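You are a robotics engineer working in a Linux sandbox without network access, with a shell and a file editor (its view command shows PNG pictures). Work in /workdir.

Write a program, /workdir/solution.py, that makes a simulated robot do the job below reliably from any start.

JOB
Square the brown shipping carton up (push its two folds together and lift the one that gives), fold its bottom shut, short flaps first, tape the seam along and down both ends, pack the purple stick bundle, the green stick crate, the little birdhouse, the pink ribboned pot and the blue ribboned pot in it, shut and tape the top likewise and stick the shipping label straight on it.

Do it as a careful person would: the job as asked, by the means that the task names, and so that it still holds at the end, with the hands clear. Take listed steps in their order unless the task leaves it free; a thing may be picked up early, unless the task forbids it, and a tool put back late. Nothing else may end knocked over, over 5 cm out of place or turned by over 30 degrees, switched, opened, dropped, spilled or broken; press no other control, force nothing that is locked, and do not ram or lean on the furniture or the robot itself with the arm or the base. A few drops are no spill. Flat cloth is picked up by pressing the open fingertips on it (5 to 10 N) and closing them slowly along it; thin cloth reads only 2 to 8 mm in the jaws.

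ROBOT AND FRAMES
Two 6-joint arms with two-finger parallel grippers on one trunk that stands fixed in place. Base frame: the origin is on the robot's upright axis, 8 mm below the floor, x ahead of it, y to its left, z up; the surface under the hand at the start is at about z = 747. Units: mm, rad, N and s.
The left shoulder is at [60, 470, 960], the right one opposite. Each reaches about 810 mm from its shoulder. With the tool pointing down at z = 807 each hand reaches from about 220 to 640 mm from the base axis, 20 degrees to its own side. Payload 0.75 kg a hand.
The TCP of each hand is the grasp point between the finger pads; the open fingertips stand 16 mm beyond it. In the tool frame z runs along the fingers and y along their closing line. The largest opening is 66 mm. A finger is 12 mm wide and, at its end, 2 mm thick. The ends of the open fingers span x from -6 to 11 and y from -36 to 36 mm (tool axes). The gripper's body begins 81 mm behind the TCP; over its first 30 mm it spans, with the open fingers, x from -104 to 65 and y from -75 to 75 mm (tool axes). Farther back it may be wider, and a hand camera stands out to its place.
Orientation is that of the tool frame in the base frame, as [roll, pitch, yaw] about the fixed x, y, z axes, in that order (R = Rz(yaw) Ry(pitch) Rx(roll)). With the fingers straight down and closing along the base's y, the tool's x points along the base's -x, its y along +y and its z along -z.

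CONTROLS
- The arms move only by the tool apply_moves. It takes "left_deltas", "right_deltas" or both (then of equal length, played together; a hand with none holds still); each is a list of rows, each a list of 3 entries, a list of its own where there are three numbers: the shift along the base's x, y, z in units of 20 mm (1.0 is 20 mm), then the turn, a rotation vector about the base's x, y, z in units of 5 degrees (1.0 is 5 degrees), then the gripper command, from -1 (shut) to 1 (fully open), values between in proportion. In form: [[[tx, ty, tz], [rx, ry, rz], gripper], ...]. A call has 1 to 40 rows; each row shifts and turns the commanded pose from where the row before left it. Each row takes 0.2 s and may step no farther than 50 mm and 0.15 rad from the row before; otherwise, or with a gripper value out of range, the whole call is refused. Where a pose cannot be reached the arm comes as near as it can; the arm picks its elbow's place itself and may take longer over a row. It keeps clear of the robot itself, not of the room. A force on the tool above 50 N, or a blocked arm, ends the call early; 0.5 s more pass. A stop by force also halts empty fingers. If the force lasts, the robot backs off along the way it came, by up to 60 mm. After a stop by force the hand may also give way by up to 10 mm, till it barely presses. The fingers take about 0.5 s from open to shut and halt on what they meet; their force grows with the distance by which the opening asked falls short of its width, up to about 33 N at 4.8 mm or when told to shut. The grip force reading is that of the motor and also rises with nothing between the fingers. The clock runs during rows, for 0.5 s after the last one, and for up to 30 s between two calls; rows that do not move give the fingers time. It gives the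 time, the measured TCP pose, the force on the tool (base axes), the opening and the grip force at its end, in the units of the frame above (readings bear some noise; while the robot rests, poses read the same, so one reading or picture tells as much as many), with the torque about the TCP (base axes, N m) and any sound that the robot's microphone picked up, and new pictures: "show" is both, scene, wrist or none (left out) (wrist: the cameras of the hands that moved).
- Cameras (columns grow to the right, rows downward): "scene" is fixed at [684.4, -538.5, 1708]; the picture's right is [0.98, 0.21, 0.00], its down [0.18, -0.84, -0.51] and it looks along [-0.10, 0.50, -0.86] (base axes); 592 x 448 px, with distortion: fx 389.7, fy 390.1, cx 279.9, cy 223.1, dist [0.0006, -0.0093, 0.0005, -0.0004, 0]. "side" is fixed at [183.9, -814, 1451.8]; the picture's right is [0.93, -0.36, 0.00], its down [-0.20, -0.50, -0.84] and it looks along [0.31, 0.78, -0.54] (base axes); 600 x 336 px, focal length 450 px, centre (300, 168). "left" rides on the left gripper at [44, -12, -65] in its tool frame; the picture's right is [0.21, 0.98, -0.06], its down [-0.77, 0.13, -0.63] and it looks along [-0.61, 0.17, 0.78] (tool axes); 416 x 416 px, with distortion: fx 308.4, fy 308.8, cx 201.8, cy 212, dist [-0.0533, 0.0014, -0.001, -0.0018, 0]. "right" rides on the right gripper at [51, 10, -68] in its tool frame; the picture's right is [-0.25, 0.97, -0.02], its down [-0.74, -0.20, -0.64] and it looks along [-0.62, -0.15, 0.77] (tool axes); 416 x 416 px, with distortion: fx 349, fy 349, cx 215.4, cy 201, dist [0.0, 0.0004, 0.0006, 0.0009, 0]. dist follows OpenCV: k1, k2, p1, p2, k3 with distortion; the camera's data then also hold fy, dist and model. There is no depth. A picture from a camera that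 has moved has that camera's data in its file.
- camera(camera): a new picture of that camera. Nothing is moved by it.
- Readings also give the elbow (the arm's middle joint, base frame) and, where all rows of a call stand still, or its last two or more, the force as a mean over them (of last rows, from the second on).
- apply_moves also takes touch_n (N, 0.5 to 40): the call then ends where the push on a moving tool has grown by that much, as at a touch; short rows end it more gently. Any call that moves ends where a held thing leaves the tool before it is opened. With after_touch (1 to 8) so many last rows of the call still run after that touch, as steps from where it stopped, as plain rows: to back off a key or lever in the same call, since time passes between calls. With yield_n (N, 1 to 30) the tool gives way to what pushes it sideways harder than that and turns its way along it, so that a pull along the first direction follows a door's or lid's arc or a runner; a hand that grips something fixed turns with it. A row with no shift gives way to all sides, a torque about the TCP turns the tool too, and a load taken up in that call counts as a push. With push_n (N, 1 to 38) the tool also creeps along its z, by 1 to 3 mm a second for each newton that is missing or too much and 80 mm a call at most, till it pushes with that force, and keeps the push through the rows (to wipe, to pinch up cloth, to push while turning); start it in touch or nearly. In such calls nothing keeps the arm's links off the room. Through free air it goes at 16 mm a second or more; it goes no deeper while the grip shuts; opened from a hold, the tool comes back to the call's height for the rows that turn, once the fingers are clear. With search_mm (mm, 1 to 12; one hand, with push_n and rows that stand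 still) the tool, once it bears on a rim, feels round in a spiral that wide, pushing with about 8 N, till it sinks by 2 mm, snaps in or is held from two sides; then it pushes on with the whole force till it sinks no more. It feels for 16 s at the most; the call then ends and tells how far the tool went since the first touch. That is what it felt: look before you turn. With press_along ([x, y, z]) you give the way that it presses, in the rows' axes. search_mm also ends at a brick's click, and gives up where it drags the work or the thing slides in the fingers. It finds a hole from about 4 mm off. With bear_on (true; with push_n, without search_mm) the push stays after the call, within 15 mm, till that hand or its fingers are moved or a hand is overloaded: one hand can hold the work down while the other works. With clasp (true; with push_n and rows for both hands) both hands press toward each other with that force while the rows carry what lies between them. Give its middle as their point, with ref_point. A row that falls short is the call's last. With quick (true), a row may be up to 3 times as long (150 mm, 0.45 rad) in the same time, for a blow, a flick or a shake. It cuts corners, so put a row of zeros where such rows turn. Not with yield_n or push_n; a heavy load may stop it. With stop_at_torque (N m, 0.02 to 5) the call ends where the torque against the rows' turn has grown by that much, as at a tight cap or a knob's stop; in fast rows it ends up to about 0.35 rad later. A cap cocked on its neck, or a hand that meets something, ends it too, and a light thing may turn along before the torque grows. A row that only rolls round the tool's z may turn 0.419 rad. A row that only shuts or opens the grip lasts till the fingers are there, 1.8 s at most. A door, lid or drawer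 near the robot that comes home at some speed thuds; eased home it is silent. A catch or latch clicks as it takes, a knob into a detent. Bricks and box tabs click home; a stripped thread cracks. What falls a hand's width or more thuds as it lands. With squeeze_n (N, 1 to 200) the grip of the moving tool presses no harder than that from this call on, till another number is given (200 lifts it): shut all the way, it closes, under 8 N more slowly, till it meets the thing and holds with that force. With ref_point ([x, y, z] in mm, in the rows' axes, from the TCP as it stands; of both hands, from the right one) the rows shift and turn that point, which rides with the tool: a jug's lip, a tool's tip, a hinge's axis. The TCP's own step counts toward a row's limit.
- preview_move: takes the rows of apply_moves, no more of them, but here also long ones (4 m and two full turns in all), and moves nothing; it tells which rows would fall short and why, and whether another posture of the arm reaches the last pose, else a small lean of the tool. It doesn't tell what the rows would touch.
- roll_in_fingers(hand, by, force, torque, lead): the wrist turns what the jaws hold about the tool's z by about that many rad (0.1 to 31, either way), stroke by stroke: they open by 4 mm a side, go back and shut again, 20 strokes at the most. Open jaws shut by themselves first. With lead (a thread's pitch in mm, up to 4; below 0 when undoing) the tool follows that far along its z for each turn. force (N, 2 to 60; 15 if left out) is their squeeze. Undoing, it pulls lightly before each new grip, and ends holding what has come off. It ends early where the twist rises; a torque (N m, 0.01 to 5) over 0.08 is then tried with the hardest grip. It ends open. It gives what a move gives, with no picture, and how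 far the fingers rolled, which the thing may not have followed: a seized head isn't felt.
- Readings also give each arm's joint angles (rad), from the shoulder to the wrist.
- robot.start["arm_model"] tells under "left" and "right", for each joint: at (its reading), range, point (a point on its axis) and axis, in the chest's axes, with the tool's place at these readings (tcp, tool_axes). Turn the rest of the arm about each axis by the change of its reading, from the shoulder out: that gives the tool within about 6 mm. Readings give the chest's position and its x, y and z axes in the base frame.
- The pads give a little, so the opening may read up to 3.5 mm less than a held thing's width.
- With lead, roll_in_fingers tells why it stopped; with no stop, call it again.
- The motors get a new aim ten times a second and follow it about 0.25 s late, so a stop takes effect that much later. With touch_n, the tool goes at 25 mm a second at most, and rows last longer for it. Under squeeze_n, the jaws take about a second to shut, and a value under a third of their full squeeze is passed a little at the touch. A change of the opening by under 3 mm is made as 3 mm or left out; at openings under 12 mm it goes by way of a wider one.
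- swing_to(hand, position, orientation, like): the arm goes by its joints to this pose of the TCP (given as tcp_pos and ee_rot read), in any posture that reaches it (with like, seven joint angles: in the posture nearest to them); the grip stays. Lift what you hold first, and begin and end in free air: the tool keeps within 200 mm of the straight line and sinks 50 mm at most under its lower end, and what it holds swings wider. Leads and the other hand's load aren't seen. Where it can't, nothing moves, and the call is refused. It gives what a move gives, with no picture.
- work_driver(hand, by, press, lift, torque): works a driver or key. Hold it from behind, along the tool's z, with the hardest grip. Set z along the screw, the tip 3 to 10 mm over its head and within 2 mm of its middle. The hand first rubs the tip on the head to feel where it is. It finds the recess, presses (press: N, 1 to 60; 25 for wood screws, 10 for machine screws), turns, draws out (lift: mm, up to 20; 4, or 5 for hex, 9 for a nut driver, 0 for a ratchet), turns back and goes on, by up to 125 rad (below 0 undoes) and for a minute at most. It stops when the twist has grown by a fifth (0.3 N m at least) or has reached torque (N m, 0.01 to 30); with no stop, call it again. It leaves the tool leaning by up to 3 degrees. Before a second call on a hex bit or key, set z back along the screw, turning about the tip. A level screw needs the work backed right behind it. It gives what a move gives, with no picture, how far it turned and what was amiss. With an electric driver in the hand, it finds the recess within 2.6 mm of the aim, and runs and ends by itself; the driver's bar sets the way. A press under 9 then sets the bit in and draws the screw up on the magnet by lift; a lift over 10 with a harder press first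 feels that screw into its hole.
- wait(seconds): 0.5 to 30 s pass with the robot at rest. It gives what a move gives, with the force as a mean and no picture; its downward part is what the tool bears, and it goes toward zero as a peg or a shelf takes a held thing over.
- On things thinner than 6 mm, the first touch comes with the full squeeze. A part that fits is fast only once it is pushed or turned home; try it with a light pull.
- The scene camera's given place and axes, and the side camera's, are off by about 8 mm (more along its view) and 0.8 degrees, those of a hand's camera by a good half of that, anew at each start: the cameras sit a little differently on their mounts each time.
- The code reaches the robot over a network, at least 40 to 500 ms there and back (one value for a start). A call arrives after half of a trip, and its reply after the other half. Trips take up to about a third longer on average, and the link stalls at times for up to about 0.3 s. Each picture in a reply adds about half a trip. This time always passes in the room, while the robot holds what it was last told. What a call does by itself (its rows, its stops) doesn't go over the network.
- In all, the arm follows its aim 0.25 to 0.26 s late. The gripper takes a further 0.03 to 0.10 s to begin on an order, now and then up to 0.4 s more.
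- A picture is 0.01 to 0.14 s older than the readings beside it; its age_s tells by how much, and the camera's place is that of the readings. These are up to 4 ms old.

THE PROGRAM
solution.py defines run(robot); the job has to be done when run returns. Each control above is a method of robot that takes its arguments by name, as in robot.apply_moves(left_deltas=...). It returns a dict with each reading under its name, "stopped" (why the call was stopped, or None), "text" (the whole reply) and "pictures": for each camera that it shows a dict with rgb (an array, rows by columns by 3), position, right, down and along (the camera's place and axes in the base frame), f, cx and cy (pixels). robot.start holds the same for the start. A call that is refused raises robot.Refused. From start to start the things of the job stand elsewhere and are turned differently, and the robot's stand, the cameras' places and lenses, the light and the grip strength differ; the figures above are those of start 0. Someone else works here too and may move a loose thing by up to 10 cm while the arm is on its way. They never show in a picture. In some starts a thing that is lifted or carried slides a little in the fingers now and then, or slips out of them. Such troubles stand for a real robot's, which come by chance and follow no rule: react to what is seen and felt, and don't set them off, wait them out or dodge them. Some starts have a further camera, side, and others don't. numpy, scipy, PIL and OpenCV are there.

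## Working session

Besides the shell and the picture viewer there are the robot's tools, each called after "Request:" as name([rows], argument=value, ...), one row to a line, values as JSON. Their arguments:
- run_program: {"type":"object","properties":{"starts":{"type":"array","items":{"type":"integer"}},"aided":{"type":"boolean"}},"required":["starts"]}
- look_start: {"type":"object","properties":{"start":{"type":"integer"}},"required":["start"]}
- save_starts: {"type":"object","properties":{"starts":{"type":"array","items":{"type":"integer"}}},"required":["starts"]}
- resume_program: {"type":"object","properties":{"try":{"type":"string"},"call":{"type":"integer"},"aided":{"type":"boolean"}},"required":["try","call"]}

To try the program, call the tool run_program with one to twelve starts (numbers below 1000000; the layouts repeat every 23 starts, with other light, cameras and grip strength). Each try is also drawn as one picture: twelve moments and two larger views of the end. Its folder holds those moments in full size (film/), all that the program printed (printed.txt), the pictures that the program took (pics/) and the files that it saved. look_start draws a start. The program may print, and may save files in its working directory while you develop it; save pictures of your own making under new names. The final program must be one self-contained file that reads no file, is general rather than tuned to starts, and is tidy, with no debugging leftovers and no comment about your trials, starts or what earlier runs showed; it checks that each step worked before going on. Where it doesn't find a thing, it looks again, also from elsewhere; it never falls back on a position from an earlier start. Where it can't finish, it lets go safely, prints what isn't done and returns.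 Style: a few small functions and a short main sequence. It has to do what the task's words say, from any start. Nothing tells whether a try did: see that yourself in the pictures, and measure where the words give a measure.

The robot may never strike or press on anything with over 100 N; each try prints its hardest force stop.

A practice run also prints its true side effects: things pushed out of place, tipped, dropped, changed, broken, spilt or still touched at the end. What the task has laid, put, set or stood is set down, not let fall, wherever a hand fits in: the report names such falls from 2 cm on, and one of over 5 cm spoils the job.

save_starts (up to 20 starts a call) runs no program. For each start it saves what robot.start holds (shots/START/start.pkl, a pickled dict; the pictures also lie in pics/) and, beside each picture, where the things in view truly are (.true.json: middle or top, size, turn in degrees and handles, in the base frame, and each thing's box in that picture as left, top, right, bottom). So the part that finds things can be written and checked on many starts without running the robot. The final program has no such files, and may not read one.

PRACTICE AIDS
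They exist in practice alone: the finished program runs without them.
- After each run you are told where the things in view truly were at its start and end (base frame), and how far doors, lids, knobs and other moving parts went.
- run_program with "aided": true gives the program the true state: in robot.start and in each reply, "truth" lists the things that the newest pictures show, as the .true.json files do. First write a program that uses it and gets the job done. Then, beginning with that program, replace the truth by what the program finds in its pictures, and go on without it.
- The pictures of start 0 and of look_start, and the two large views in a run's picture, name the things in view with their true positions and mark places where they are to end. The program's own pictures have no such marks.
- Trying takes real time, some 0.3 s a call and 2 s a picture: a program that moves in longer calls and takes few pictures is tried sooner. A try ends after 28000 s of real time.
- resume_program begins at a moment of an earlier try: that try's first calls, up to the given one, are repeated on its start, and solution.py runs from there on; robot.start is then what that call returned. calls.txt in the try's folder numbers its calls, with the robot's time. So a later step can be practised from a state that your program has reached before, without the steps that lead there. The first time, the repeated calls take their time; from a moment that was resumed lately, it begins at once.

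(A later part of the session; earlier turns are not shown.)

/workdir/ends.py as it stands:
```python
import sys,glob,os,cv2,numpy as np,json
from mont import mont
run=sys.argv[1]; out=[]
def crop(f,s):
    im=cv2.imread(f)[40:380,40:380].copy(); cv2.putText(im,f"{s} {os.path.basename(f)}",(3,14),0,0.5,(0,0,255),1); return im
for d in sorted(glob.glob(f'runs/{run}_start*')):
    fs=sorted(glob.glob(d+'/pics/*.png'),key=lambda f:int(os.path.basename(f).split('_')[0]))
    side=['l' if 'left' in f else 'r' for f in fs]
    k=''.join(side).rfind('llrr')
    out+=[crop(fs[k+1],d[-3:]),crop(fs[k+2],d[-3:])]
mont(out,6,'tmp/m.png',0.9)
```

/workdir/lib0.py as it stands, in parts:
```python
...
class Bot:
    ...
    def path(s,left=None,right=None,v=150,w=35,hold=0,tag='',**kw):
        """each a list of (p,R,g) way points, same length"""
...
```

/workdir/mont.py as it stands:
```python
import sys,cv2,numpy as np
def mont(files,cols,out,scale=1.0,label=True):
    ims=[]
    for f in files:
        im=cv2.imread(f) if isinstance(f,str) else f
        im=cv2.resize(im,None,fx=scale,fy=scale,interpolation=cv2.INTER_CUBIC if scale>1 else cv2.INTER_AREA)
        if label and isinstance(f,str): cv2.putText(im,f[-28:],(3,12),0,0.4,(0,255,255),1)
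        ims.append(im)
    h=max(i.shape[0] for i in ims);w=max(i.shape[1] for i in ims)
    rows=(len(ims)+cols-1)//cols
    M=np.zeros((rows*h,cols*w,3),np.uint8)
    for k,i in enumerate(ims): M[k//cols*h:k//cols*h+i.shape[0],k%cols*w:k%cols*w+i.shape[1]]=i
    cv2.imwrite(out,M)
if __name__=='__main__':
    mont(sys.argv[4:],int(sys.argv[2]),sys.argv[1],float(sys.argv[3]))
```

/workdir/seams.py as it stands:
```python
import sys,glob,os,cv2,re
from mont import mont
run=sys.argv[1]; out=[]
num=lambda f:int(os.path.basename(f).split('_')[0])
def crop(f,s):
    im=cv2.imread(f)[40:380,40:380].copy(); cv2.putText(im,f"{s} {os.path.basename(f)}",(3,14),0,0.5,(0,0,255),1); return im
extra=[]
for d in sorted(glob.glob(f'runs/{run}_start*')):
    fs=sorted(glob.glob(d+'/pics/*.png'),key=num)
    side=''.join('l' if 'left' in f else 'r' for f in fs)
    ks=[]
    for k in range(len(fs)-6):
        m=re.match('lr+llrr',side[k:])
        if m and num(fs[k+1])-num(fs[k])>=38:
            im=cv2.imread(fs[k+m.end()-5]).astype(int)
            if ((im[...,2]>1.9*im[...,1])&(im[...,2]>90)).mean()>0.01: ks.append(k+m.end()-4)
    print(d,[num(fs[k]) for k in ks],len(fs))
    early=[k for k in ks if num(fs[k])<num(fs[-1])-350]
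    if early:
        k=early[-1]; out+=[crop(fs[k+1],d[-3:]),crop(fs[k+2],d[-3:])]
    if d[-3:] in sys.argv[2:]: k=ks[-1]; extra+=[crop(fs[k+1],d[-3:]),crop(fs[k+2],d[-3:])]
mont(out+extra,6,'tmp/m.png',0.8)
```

```bash
cd /workdir; cmp final.py solution.py && cmp solution.py runs/170_start158/solution.py && echo same; python3 ends.py 170 && cp tmp/m.png tmp/top170.png; python3 seams.py 170 153 158 && cp tmp/m.png tmp/bottom170.png
```

```text
same
runs/170_start148 [417, 1085] 156
runs/170_start149 [446, 1088] 158
runs/170_start150 [460, 1050] 161
runs/170_start151 [404, 1058] 156
runs/170_start152 [448, 1090] 159
runs/170_start153 [485, 1096] 168
runs/170_start154 [552, 1095] 157
runs/170_start155 [452, 1087] 160
runs/170_start156 [441, 1028] 144
runs/170_start157 [465, 1041] 145
runs/170_start158 [505, 1155] 167
```

View /workdir/tmp/top170.png

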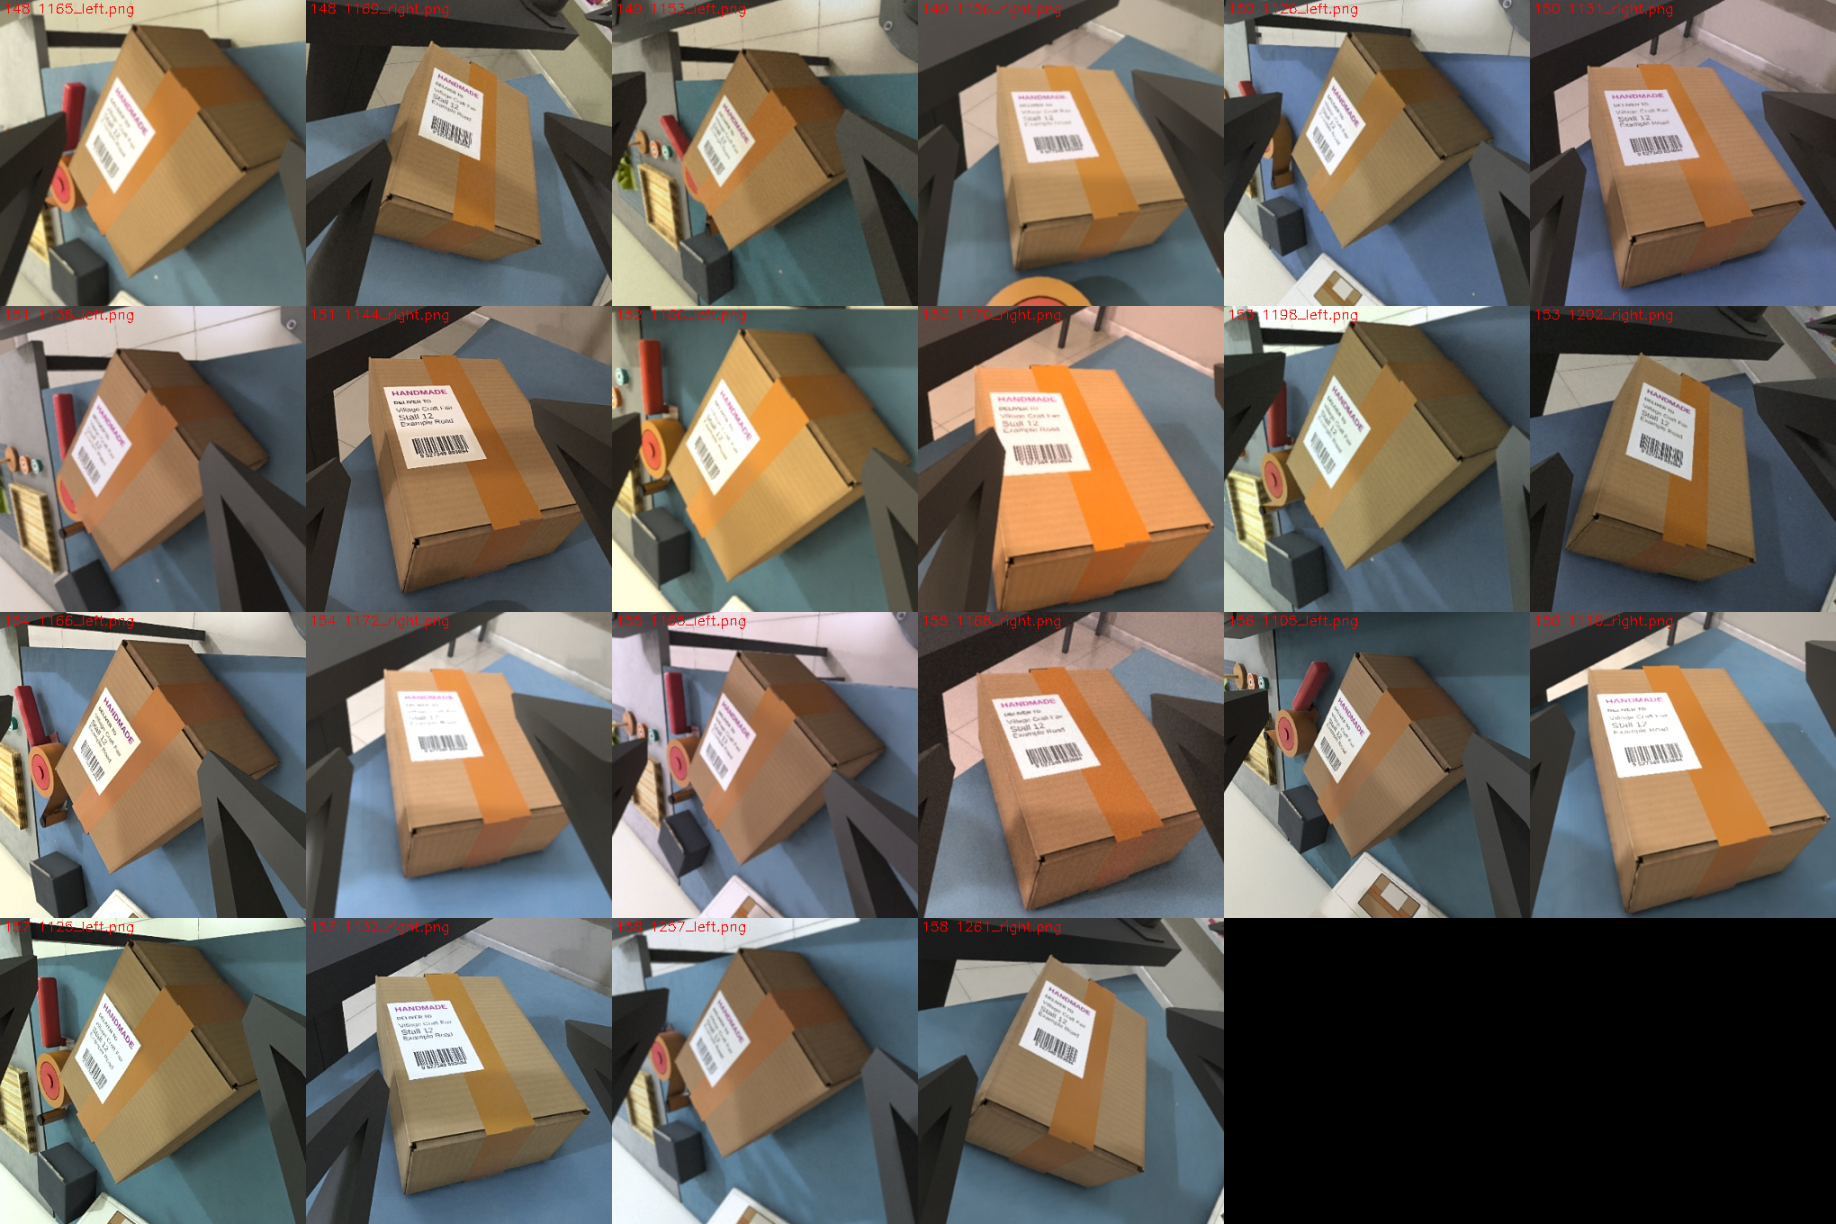

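View /workdir/tmp/bottom170.png

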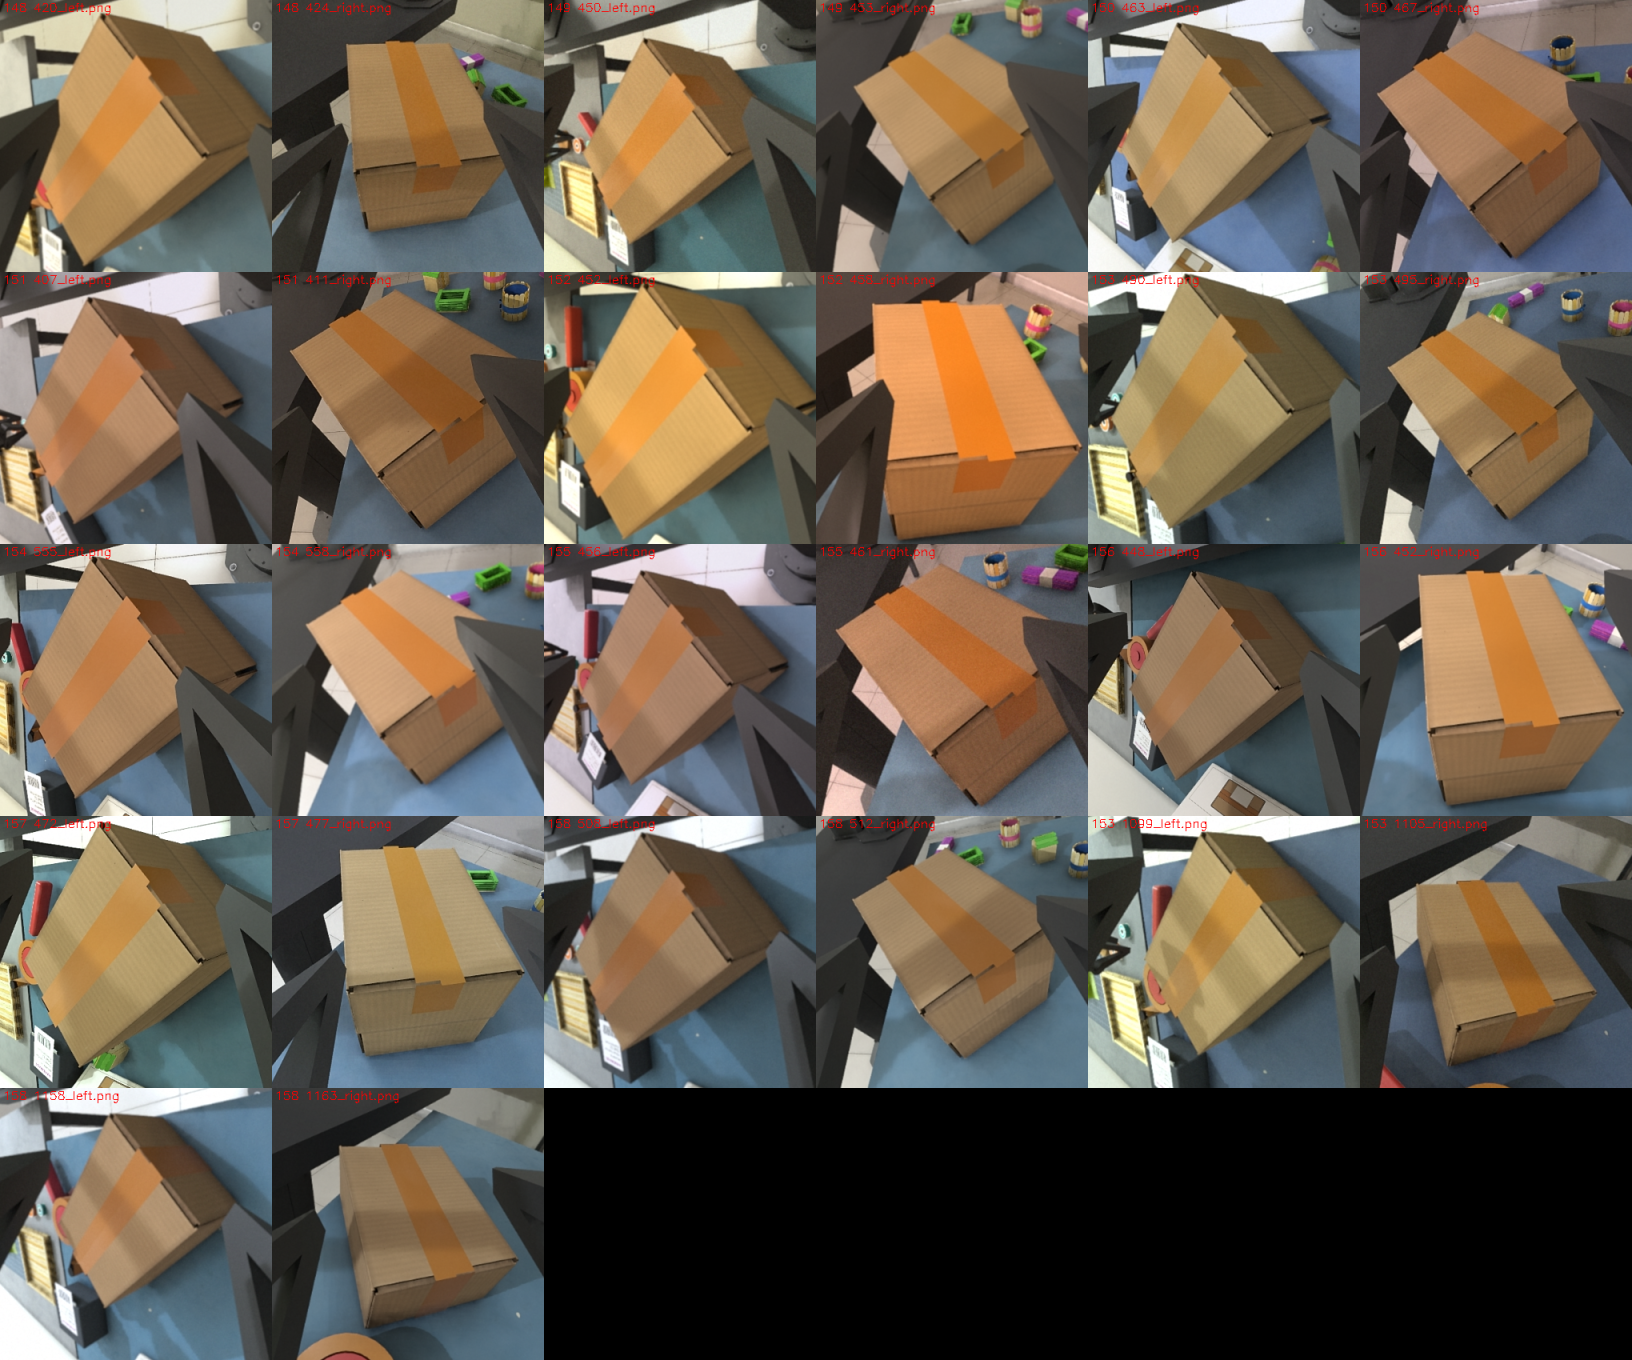

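```bash
cd /workdir; cat > packedpics.py <<'E'
import glob,os,cv2,re
from mont import mont
num=lambda f:int(os.path.basename(f).split('_')[0])
out=[]
for d in sorted(glob.glob('runs/169_start*')+glob.glob('runs/170_start*')):
    fs=sorted(glob.glob(d+'/pics/*.png'),key=num)
    side=''.join('l' if 'left' in f else 'r' for f in fs)
    ks=[]
    for k in range(len(fs)-6):
        m=re.match('lr+llrr',side[k:])
        if m and num(fs[k+1])-num(fs[k])>=38:
            im=cv2.imread(fs[k+m.end()-5]).astype(int)
            if ((im[...,2]>1.9*im[...,1])&(im[...,2]>90)).mean()>0.01: ks.append(k)
    k=side.rfind('llrr',0,side.rfind('llrr',0,ks[-1]-6))
    f=fs[k+1]
    im=cv2.imread(f)[80:320,90:330].copy(); cv2.putText(im,f"{d[-3:]} {os.path.basename(f)}",(3,12),0,0.4,(0,0,255),1); out.append(im)
mont(out,6,'tmp/m.png',1.25)
E
python3 packedpics.py; for d in runs/169_start* runs/170_start*; do echo $d $(awk '{$1="";$2="";$3="";print}' $d/calls.txt | sort | uniq -c | tr -s ' ' | tr '\n' ';' | cut -c1-200); done
```

```text
runs/169_start136 894 apply_moves; 146 camera; 22 swing_to;
runs/169_start137 949 apply_moves; 145 camera; 20 swing_to;
runs/169_start138 916 apply_moves; 150 camera; 22 swing_to;
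runs/169_start139 884 apply_moves; 142 camera; 20 swing_to;
runs/169_start140 908 apply_moves; 155 camera; 23 swing_to;
runs/169_start141 1052 apply_moves; 159 camera; 20 swing_to;
runs/169_start142 991 apply_moves; 150 camera; 24 swing_to;
runs/169_start143 921 apply_moves; 146 camera; 22 swing_to;
runs/169_start144 1176 apply_moves; 176 camera; 27 swing_to;
runs/169_start145 981 apply_moves; 156 camera; 24 swing_to;
runs/169_start146 925 apply_moves; 151 camera; 20 swing_to;
runs/169_start147 1038 apply_moves; 152 camera; 22 swing_to;
runs/170_start148 942 apply_moves; 152 camera; 20 swing_to;
runs/170_start149 920 apply_moves; 154 camera; 26 swing_to;
runs/170_start150 892 apply_moves; 157 camera; 22 swing_to;
runs/170_start151 913 apply_moves; 152 camera; 24 swing_to;
runs/170_start152 936 apply_moves; 155 camera; 21 swing_to;
runs/170_start153 982 apply_moves; 164 camera; 24 swing_to;
runs/170_start154 938 apply_moves; 153 camera; 25 swing_to;
runs/170_start155 940 apply_moves; 156 camera; 19 swing_to;
runs/170_start156 900 apply_moves; 140 camera; 18 swing_to;
runs/170_start157 913 apply_moves; 141 camera; 22 swing_to;
runs/170_start158 1043 apply_moves; 163 camera; 24 swing_to;
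```

View /workdir/tmp/m.png

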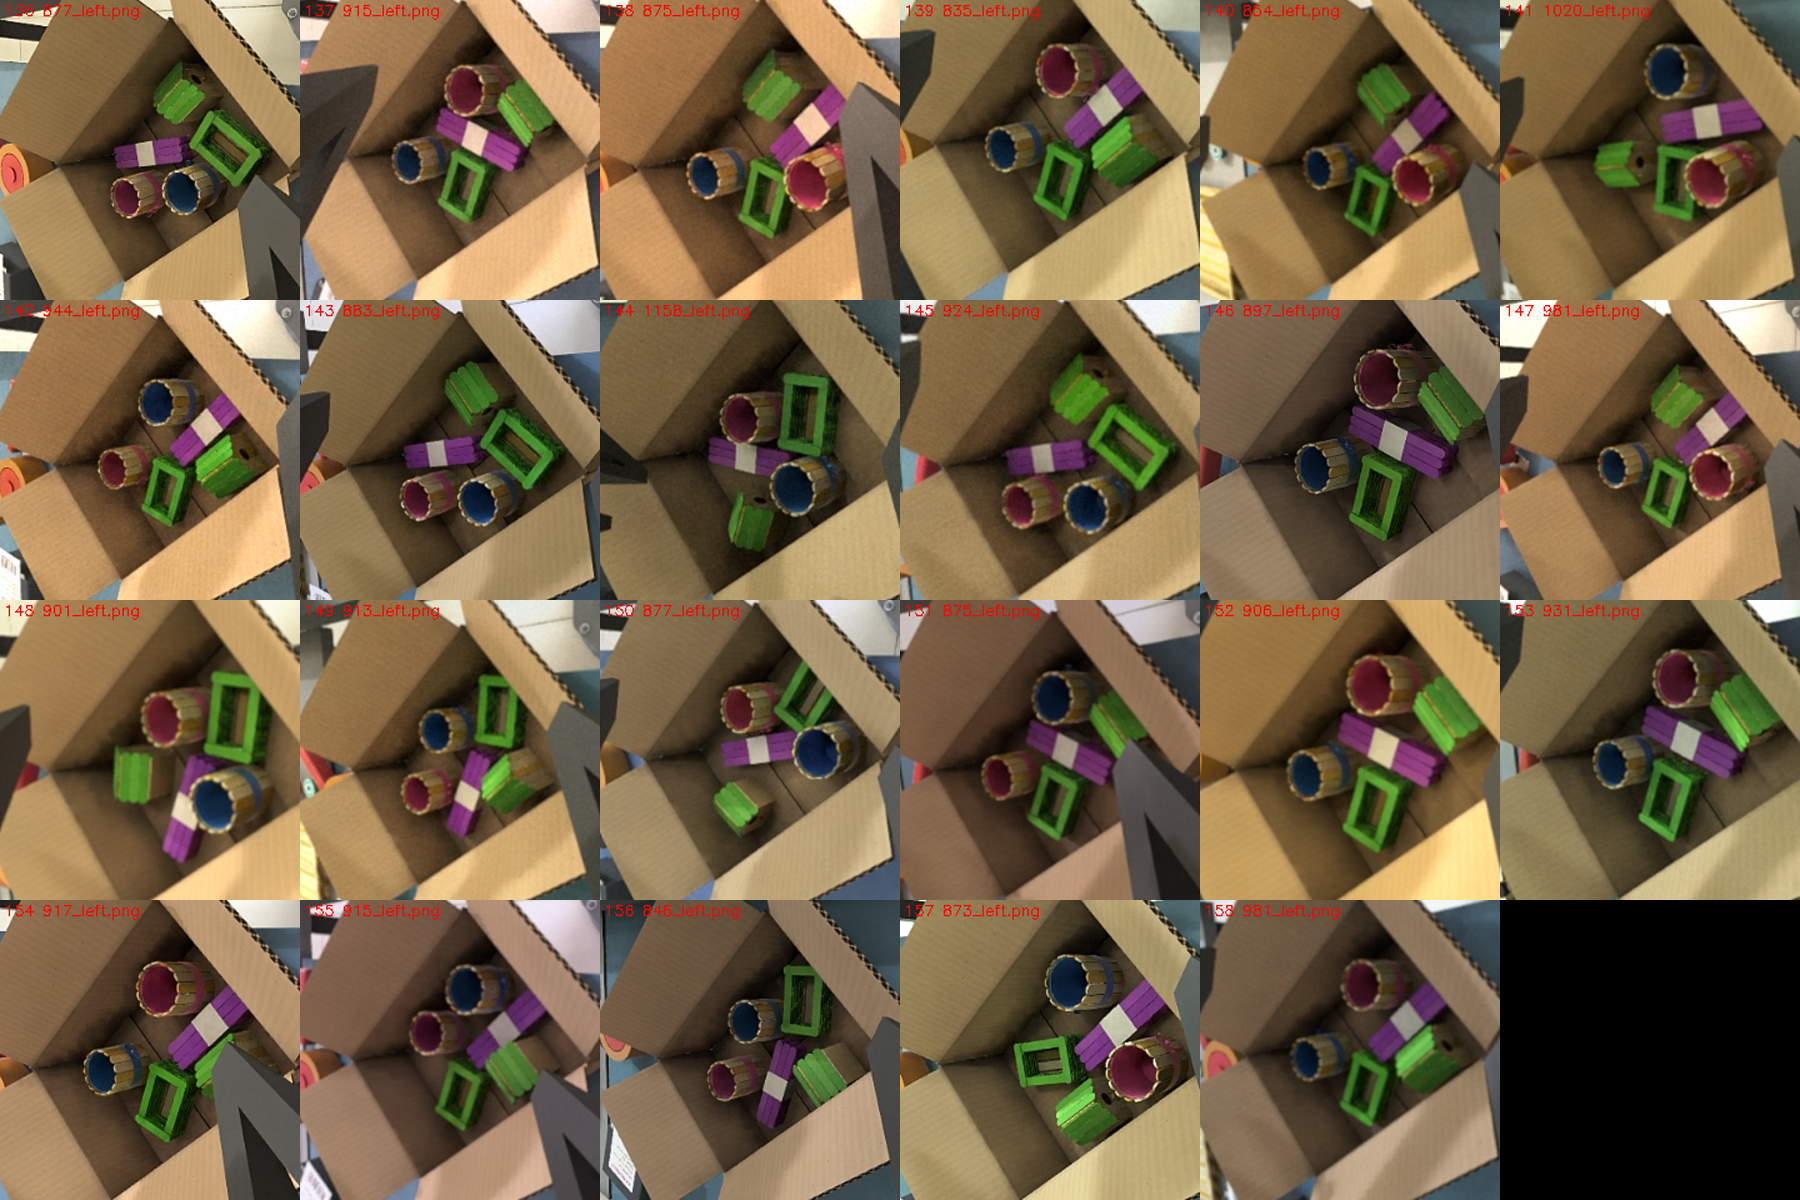

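```bash
cd /workdir; cat > sheet.py <<'E'
import glob,os,cv2,sys
from mont import mont
num=lambda f:int(os.path.basename(f).split('_')[0])
out=[]
for f in sorted(glob.glob(f'runs/{sys.argv[1]}/pics/*.png'),key=num):
    if num(f)>170:
        im=cv2.resize(cv2.imread(f),(140,140),interpolation=cv2.INTER_AREA); cv2.putText(im,os.path.basename(f)[:-4],(2,11),0,0.4,(0,0,255),1); out.append(im)
mont(out,13,sys.argv[2],1)
E
python3 sheet.py 169_start144 tmp/s144.png; python3 sheet.py 169_start141 tmp/s141.png; grep -nE "open\(|np\.load|pickle|imwrite|imread|truth" solution.py; grep -n "print(" solution.py; wc -l solution.py
```

```text
1243:def break_open(rig, flat, height):
1289:        if break_open(rig, flat, height):
2101:            print(f"Stopped, as {trouble}. Not done: {', '.join(what for what, _ in JOB[k:])}.")
2103:    print("The carton is packed, taped and labelled.")
2103 solution.py
```

View /workdir/tmp/s144.png

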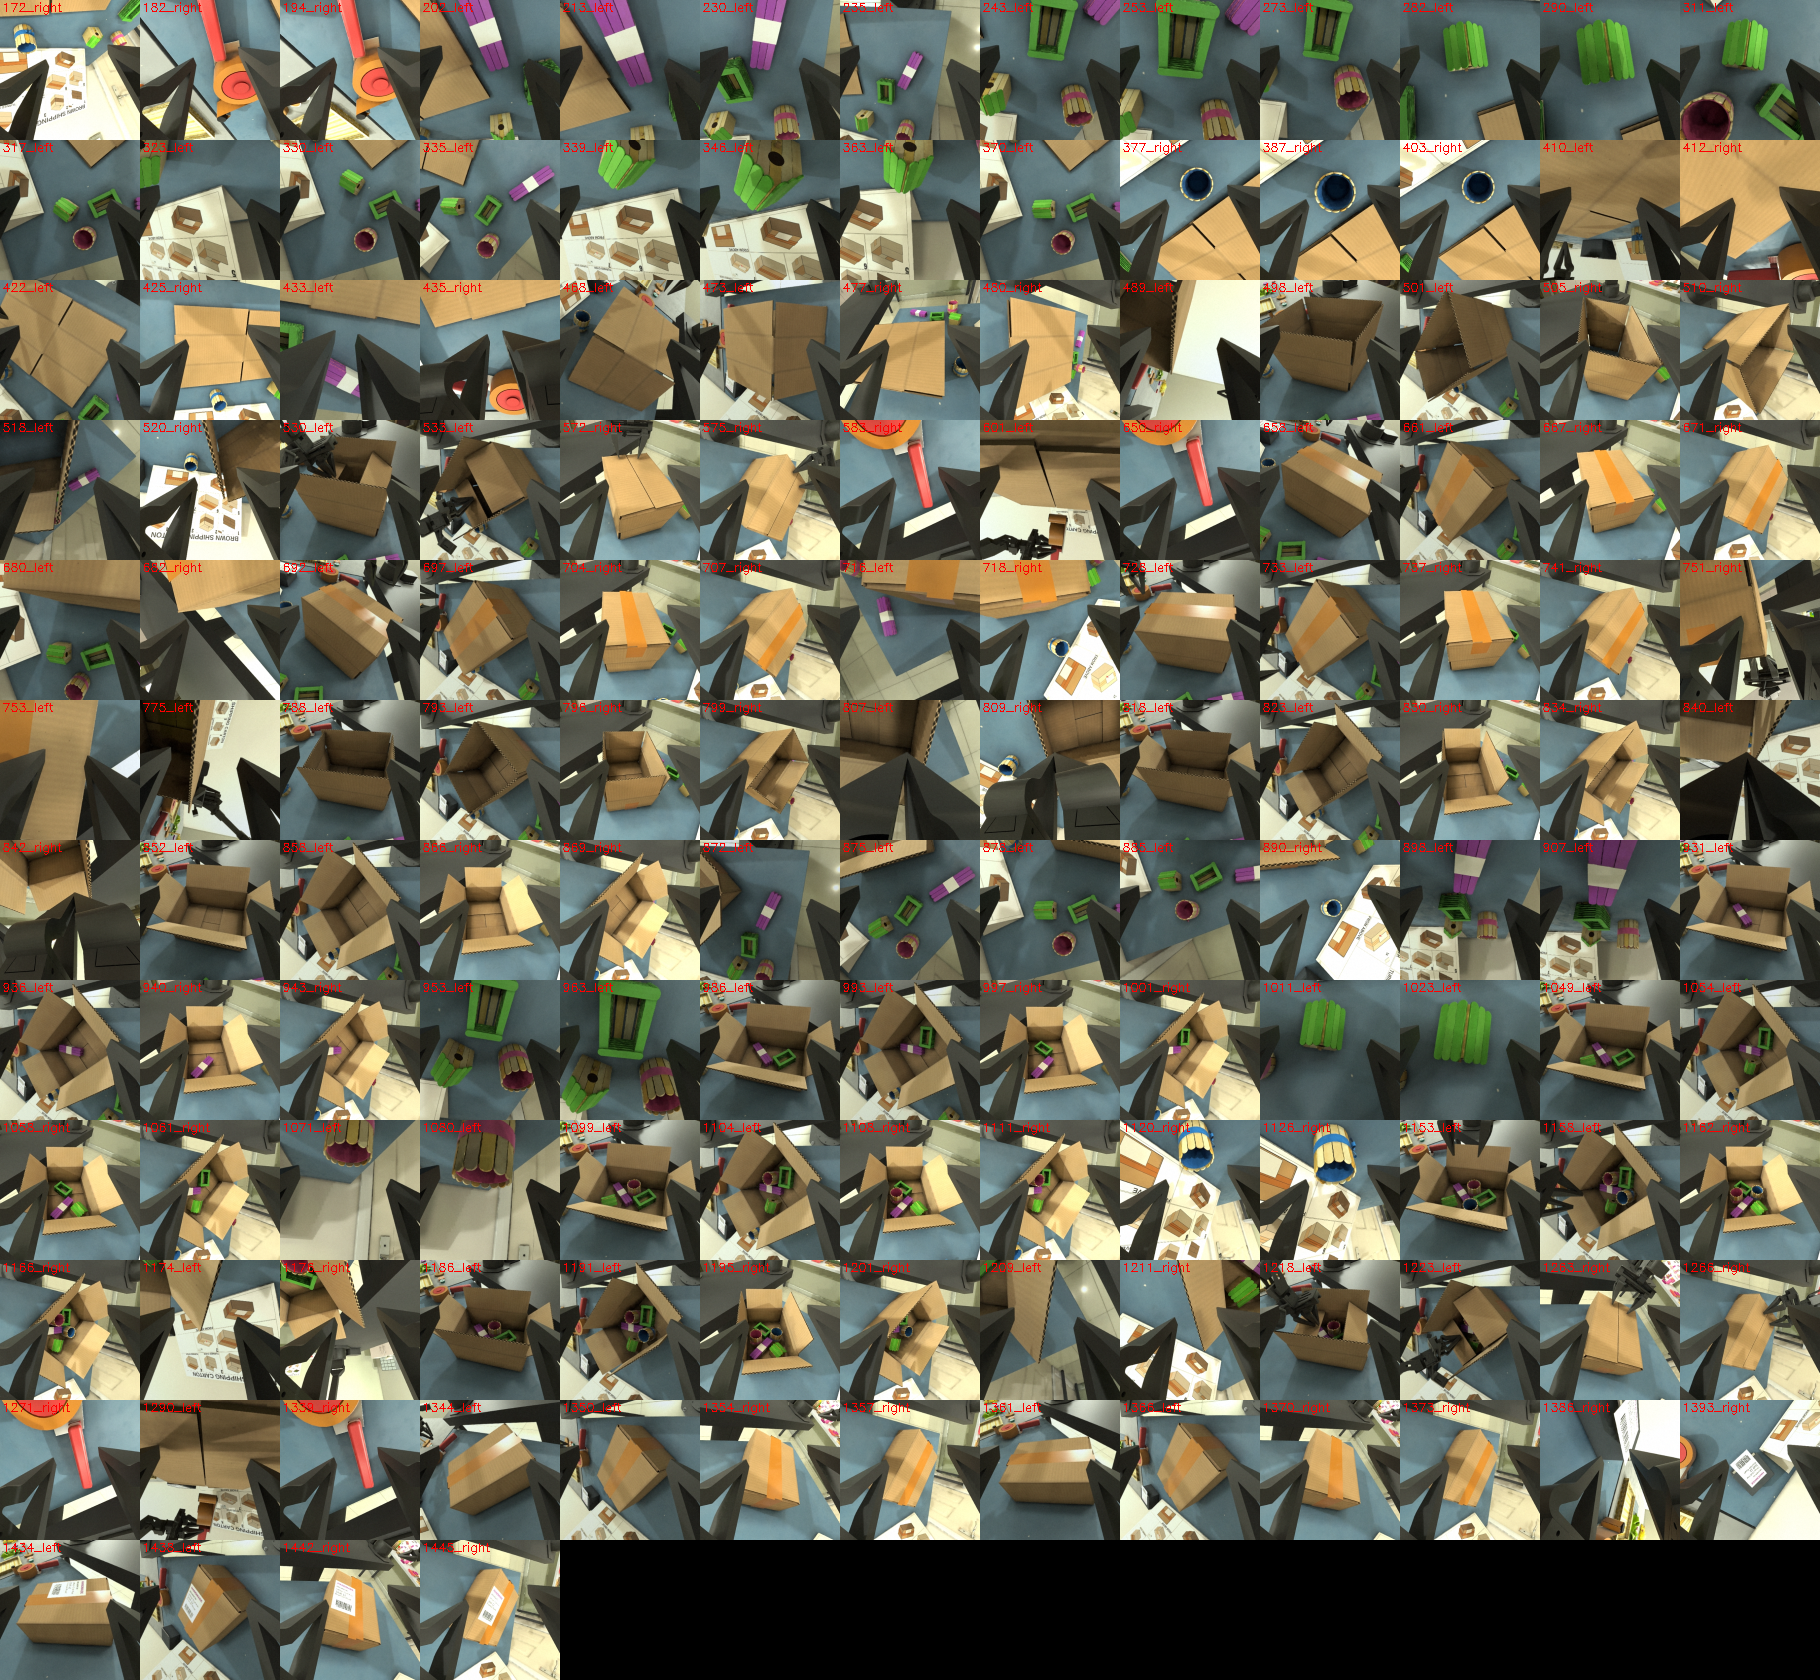

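View /workdir/tmp/s141.png

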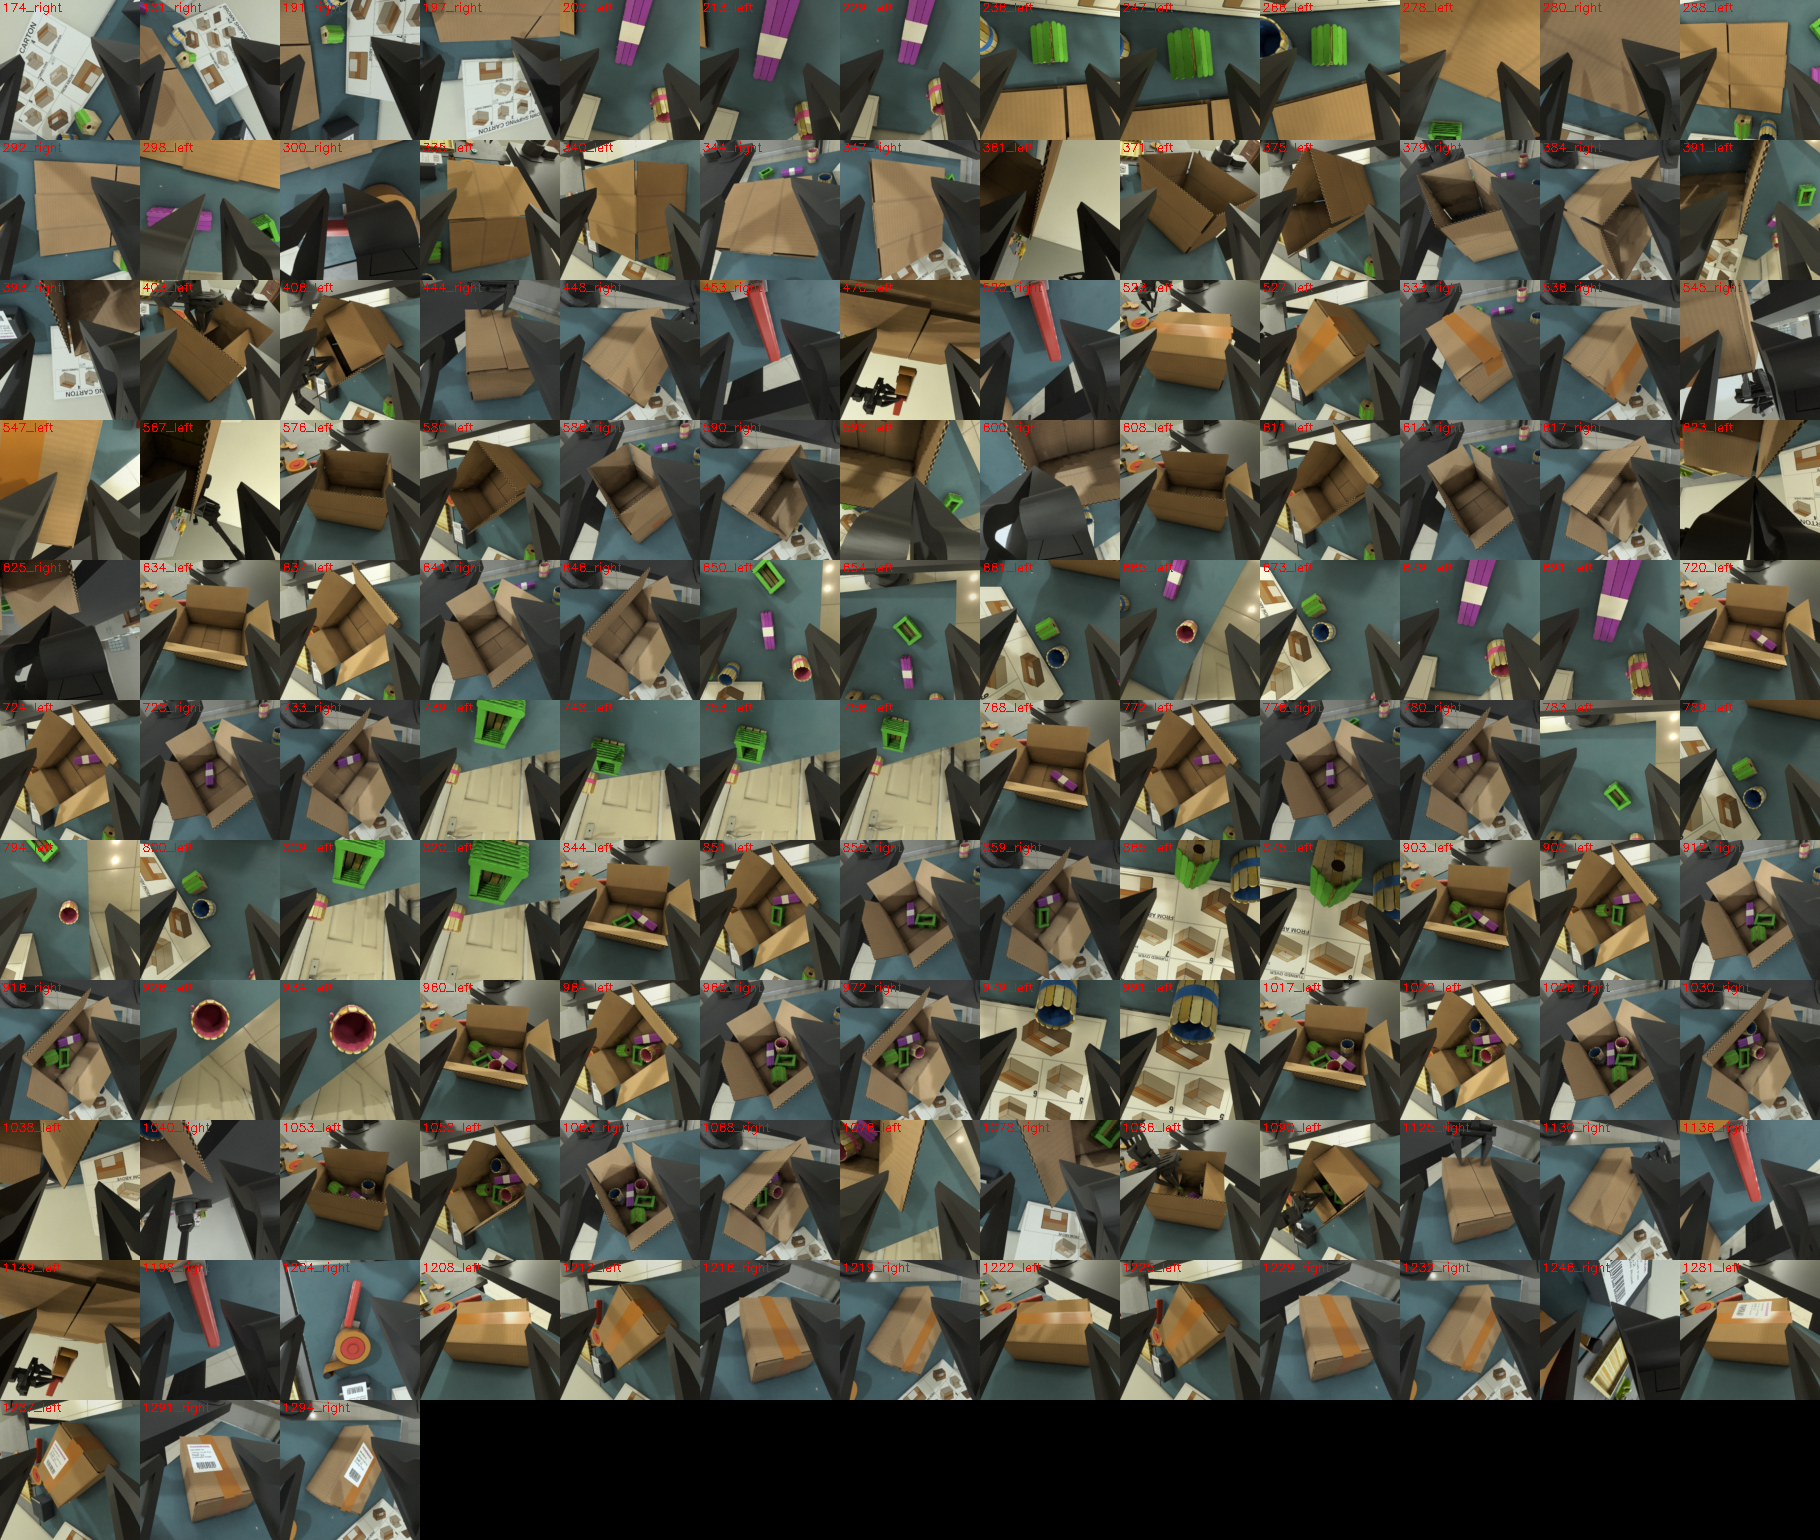

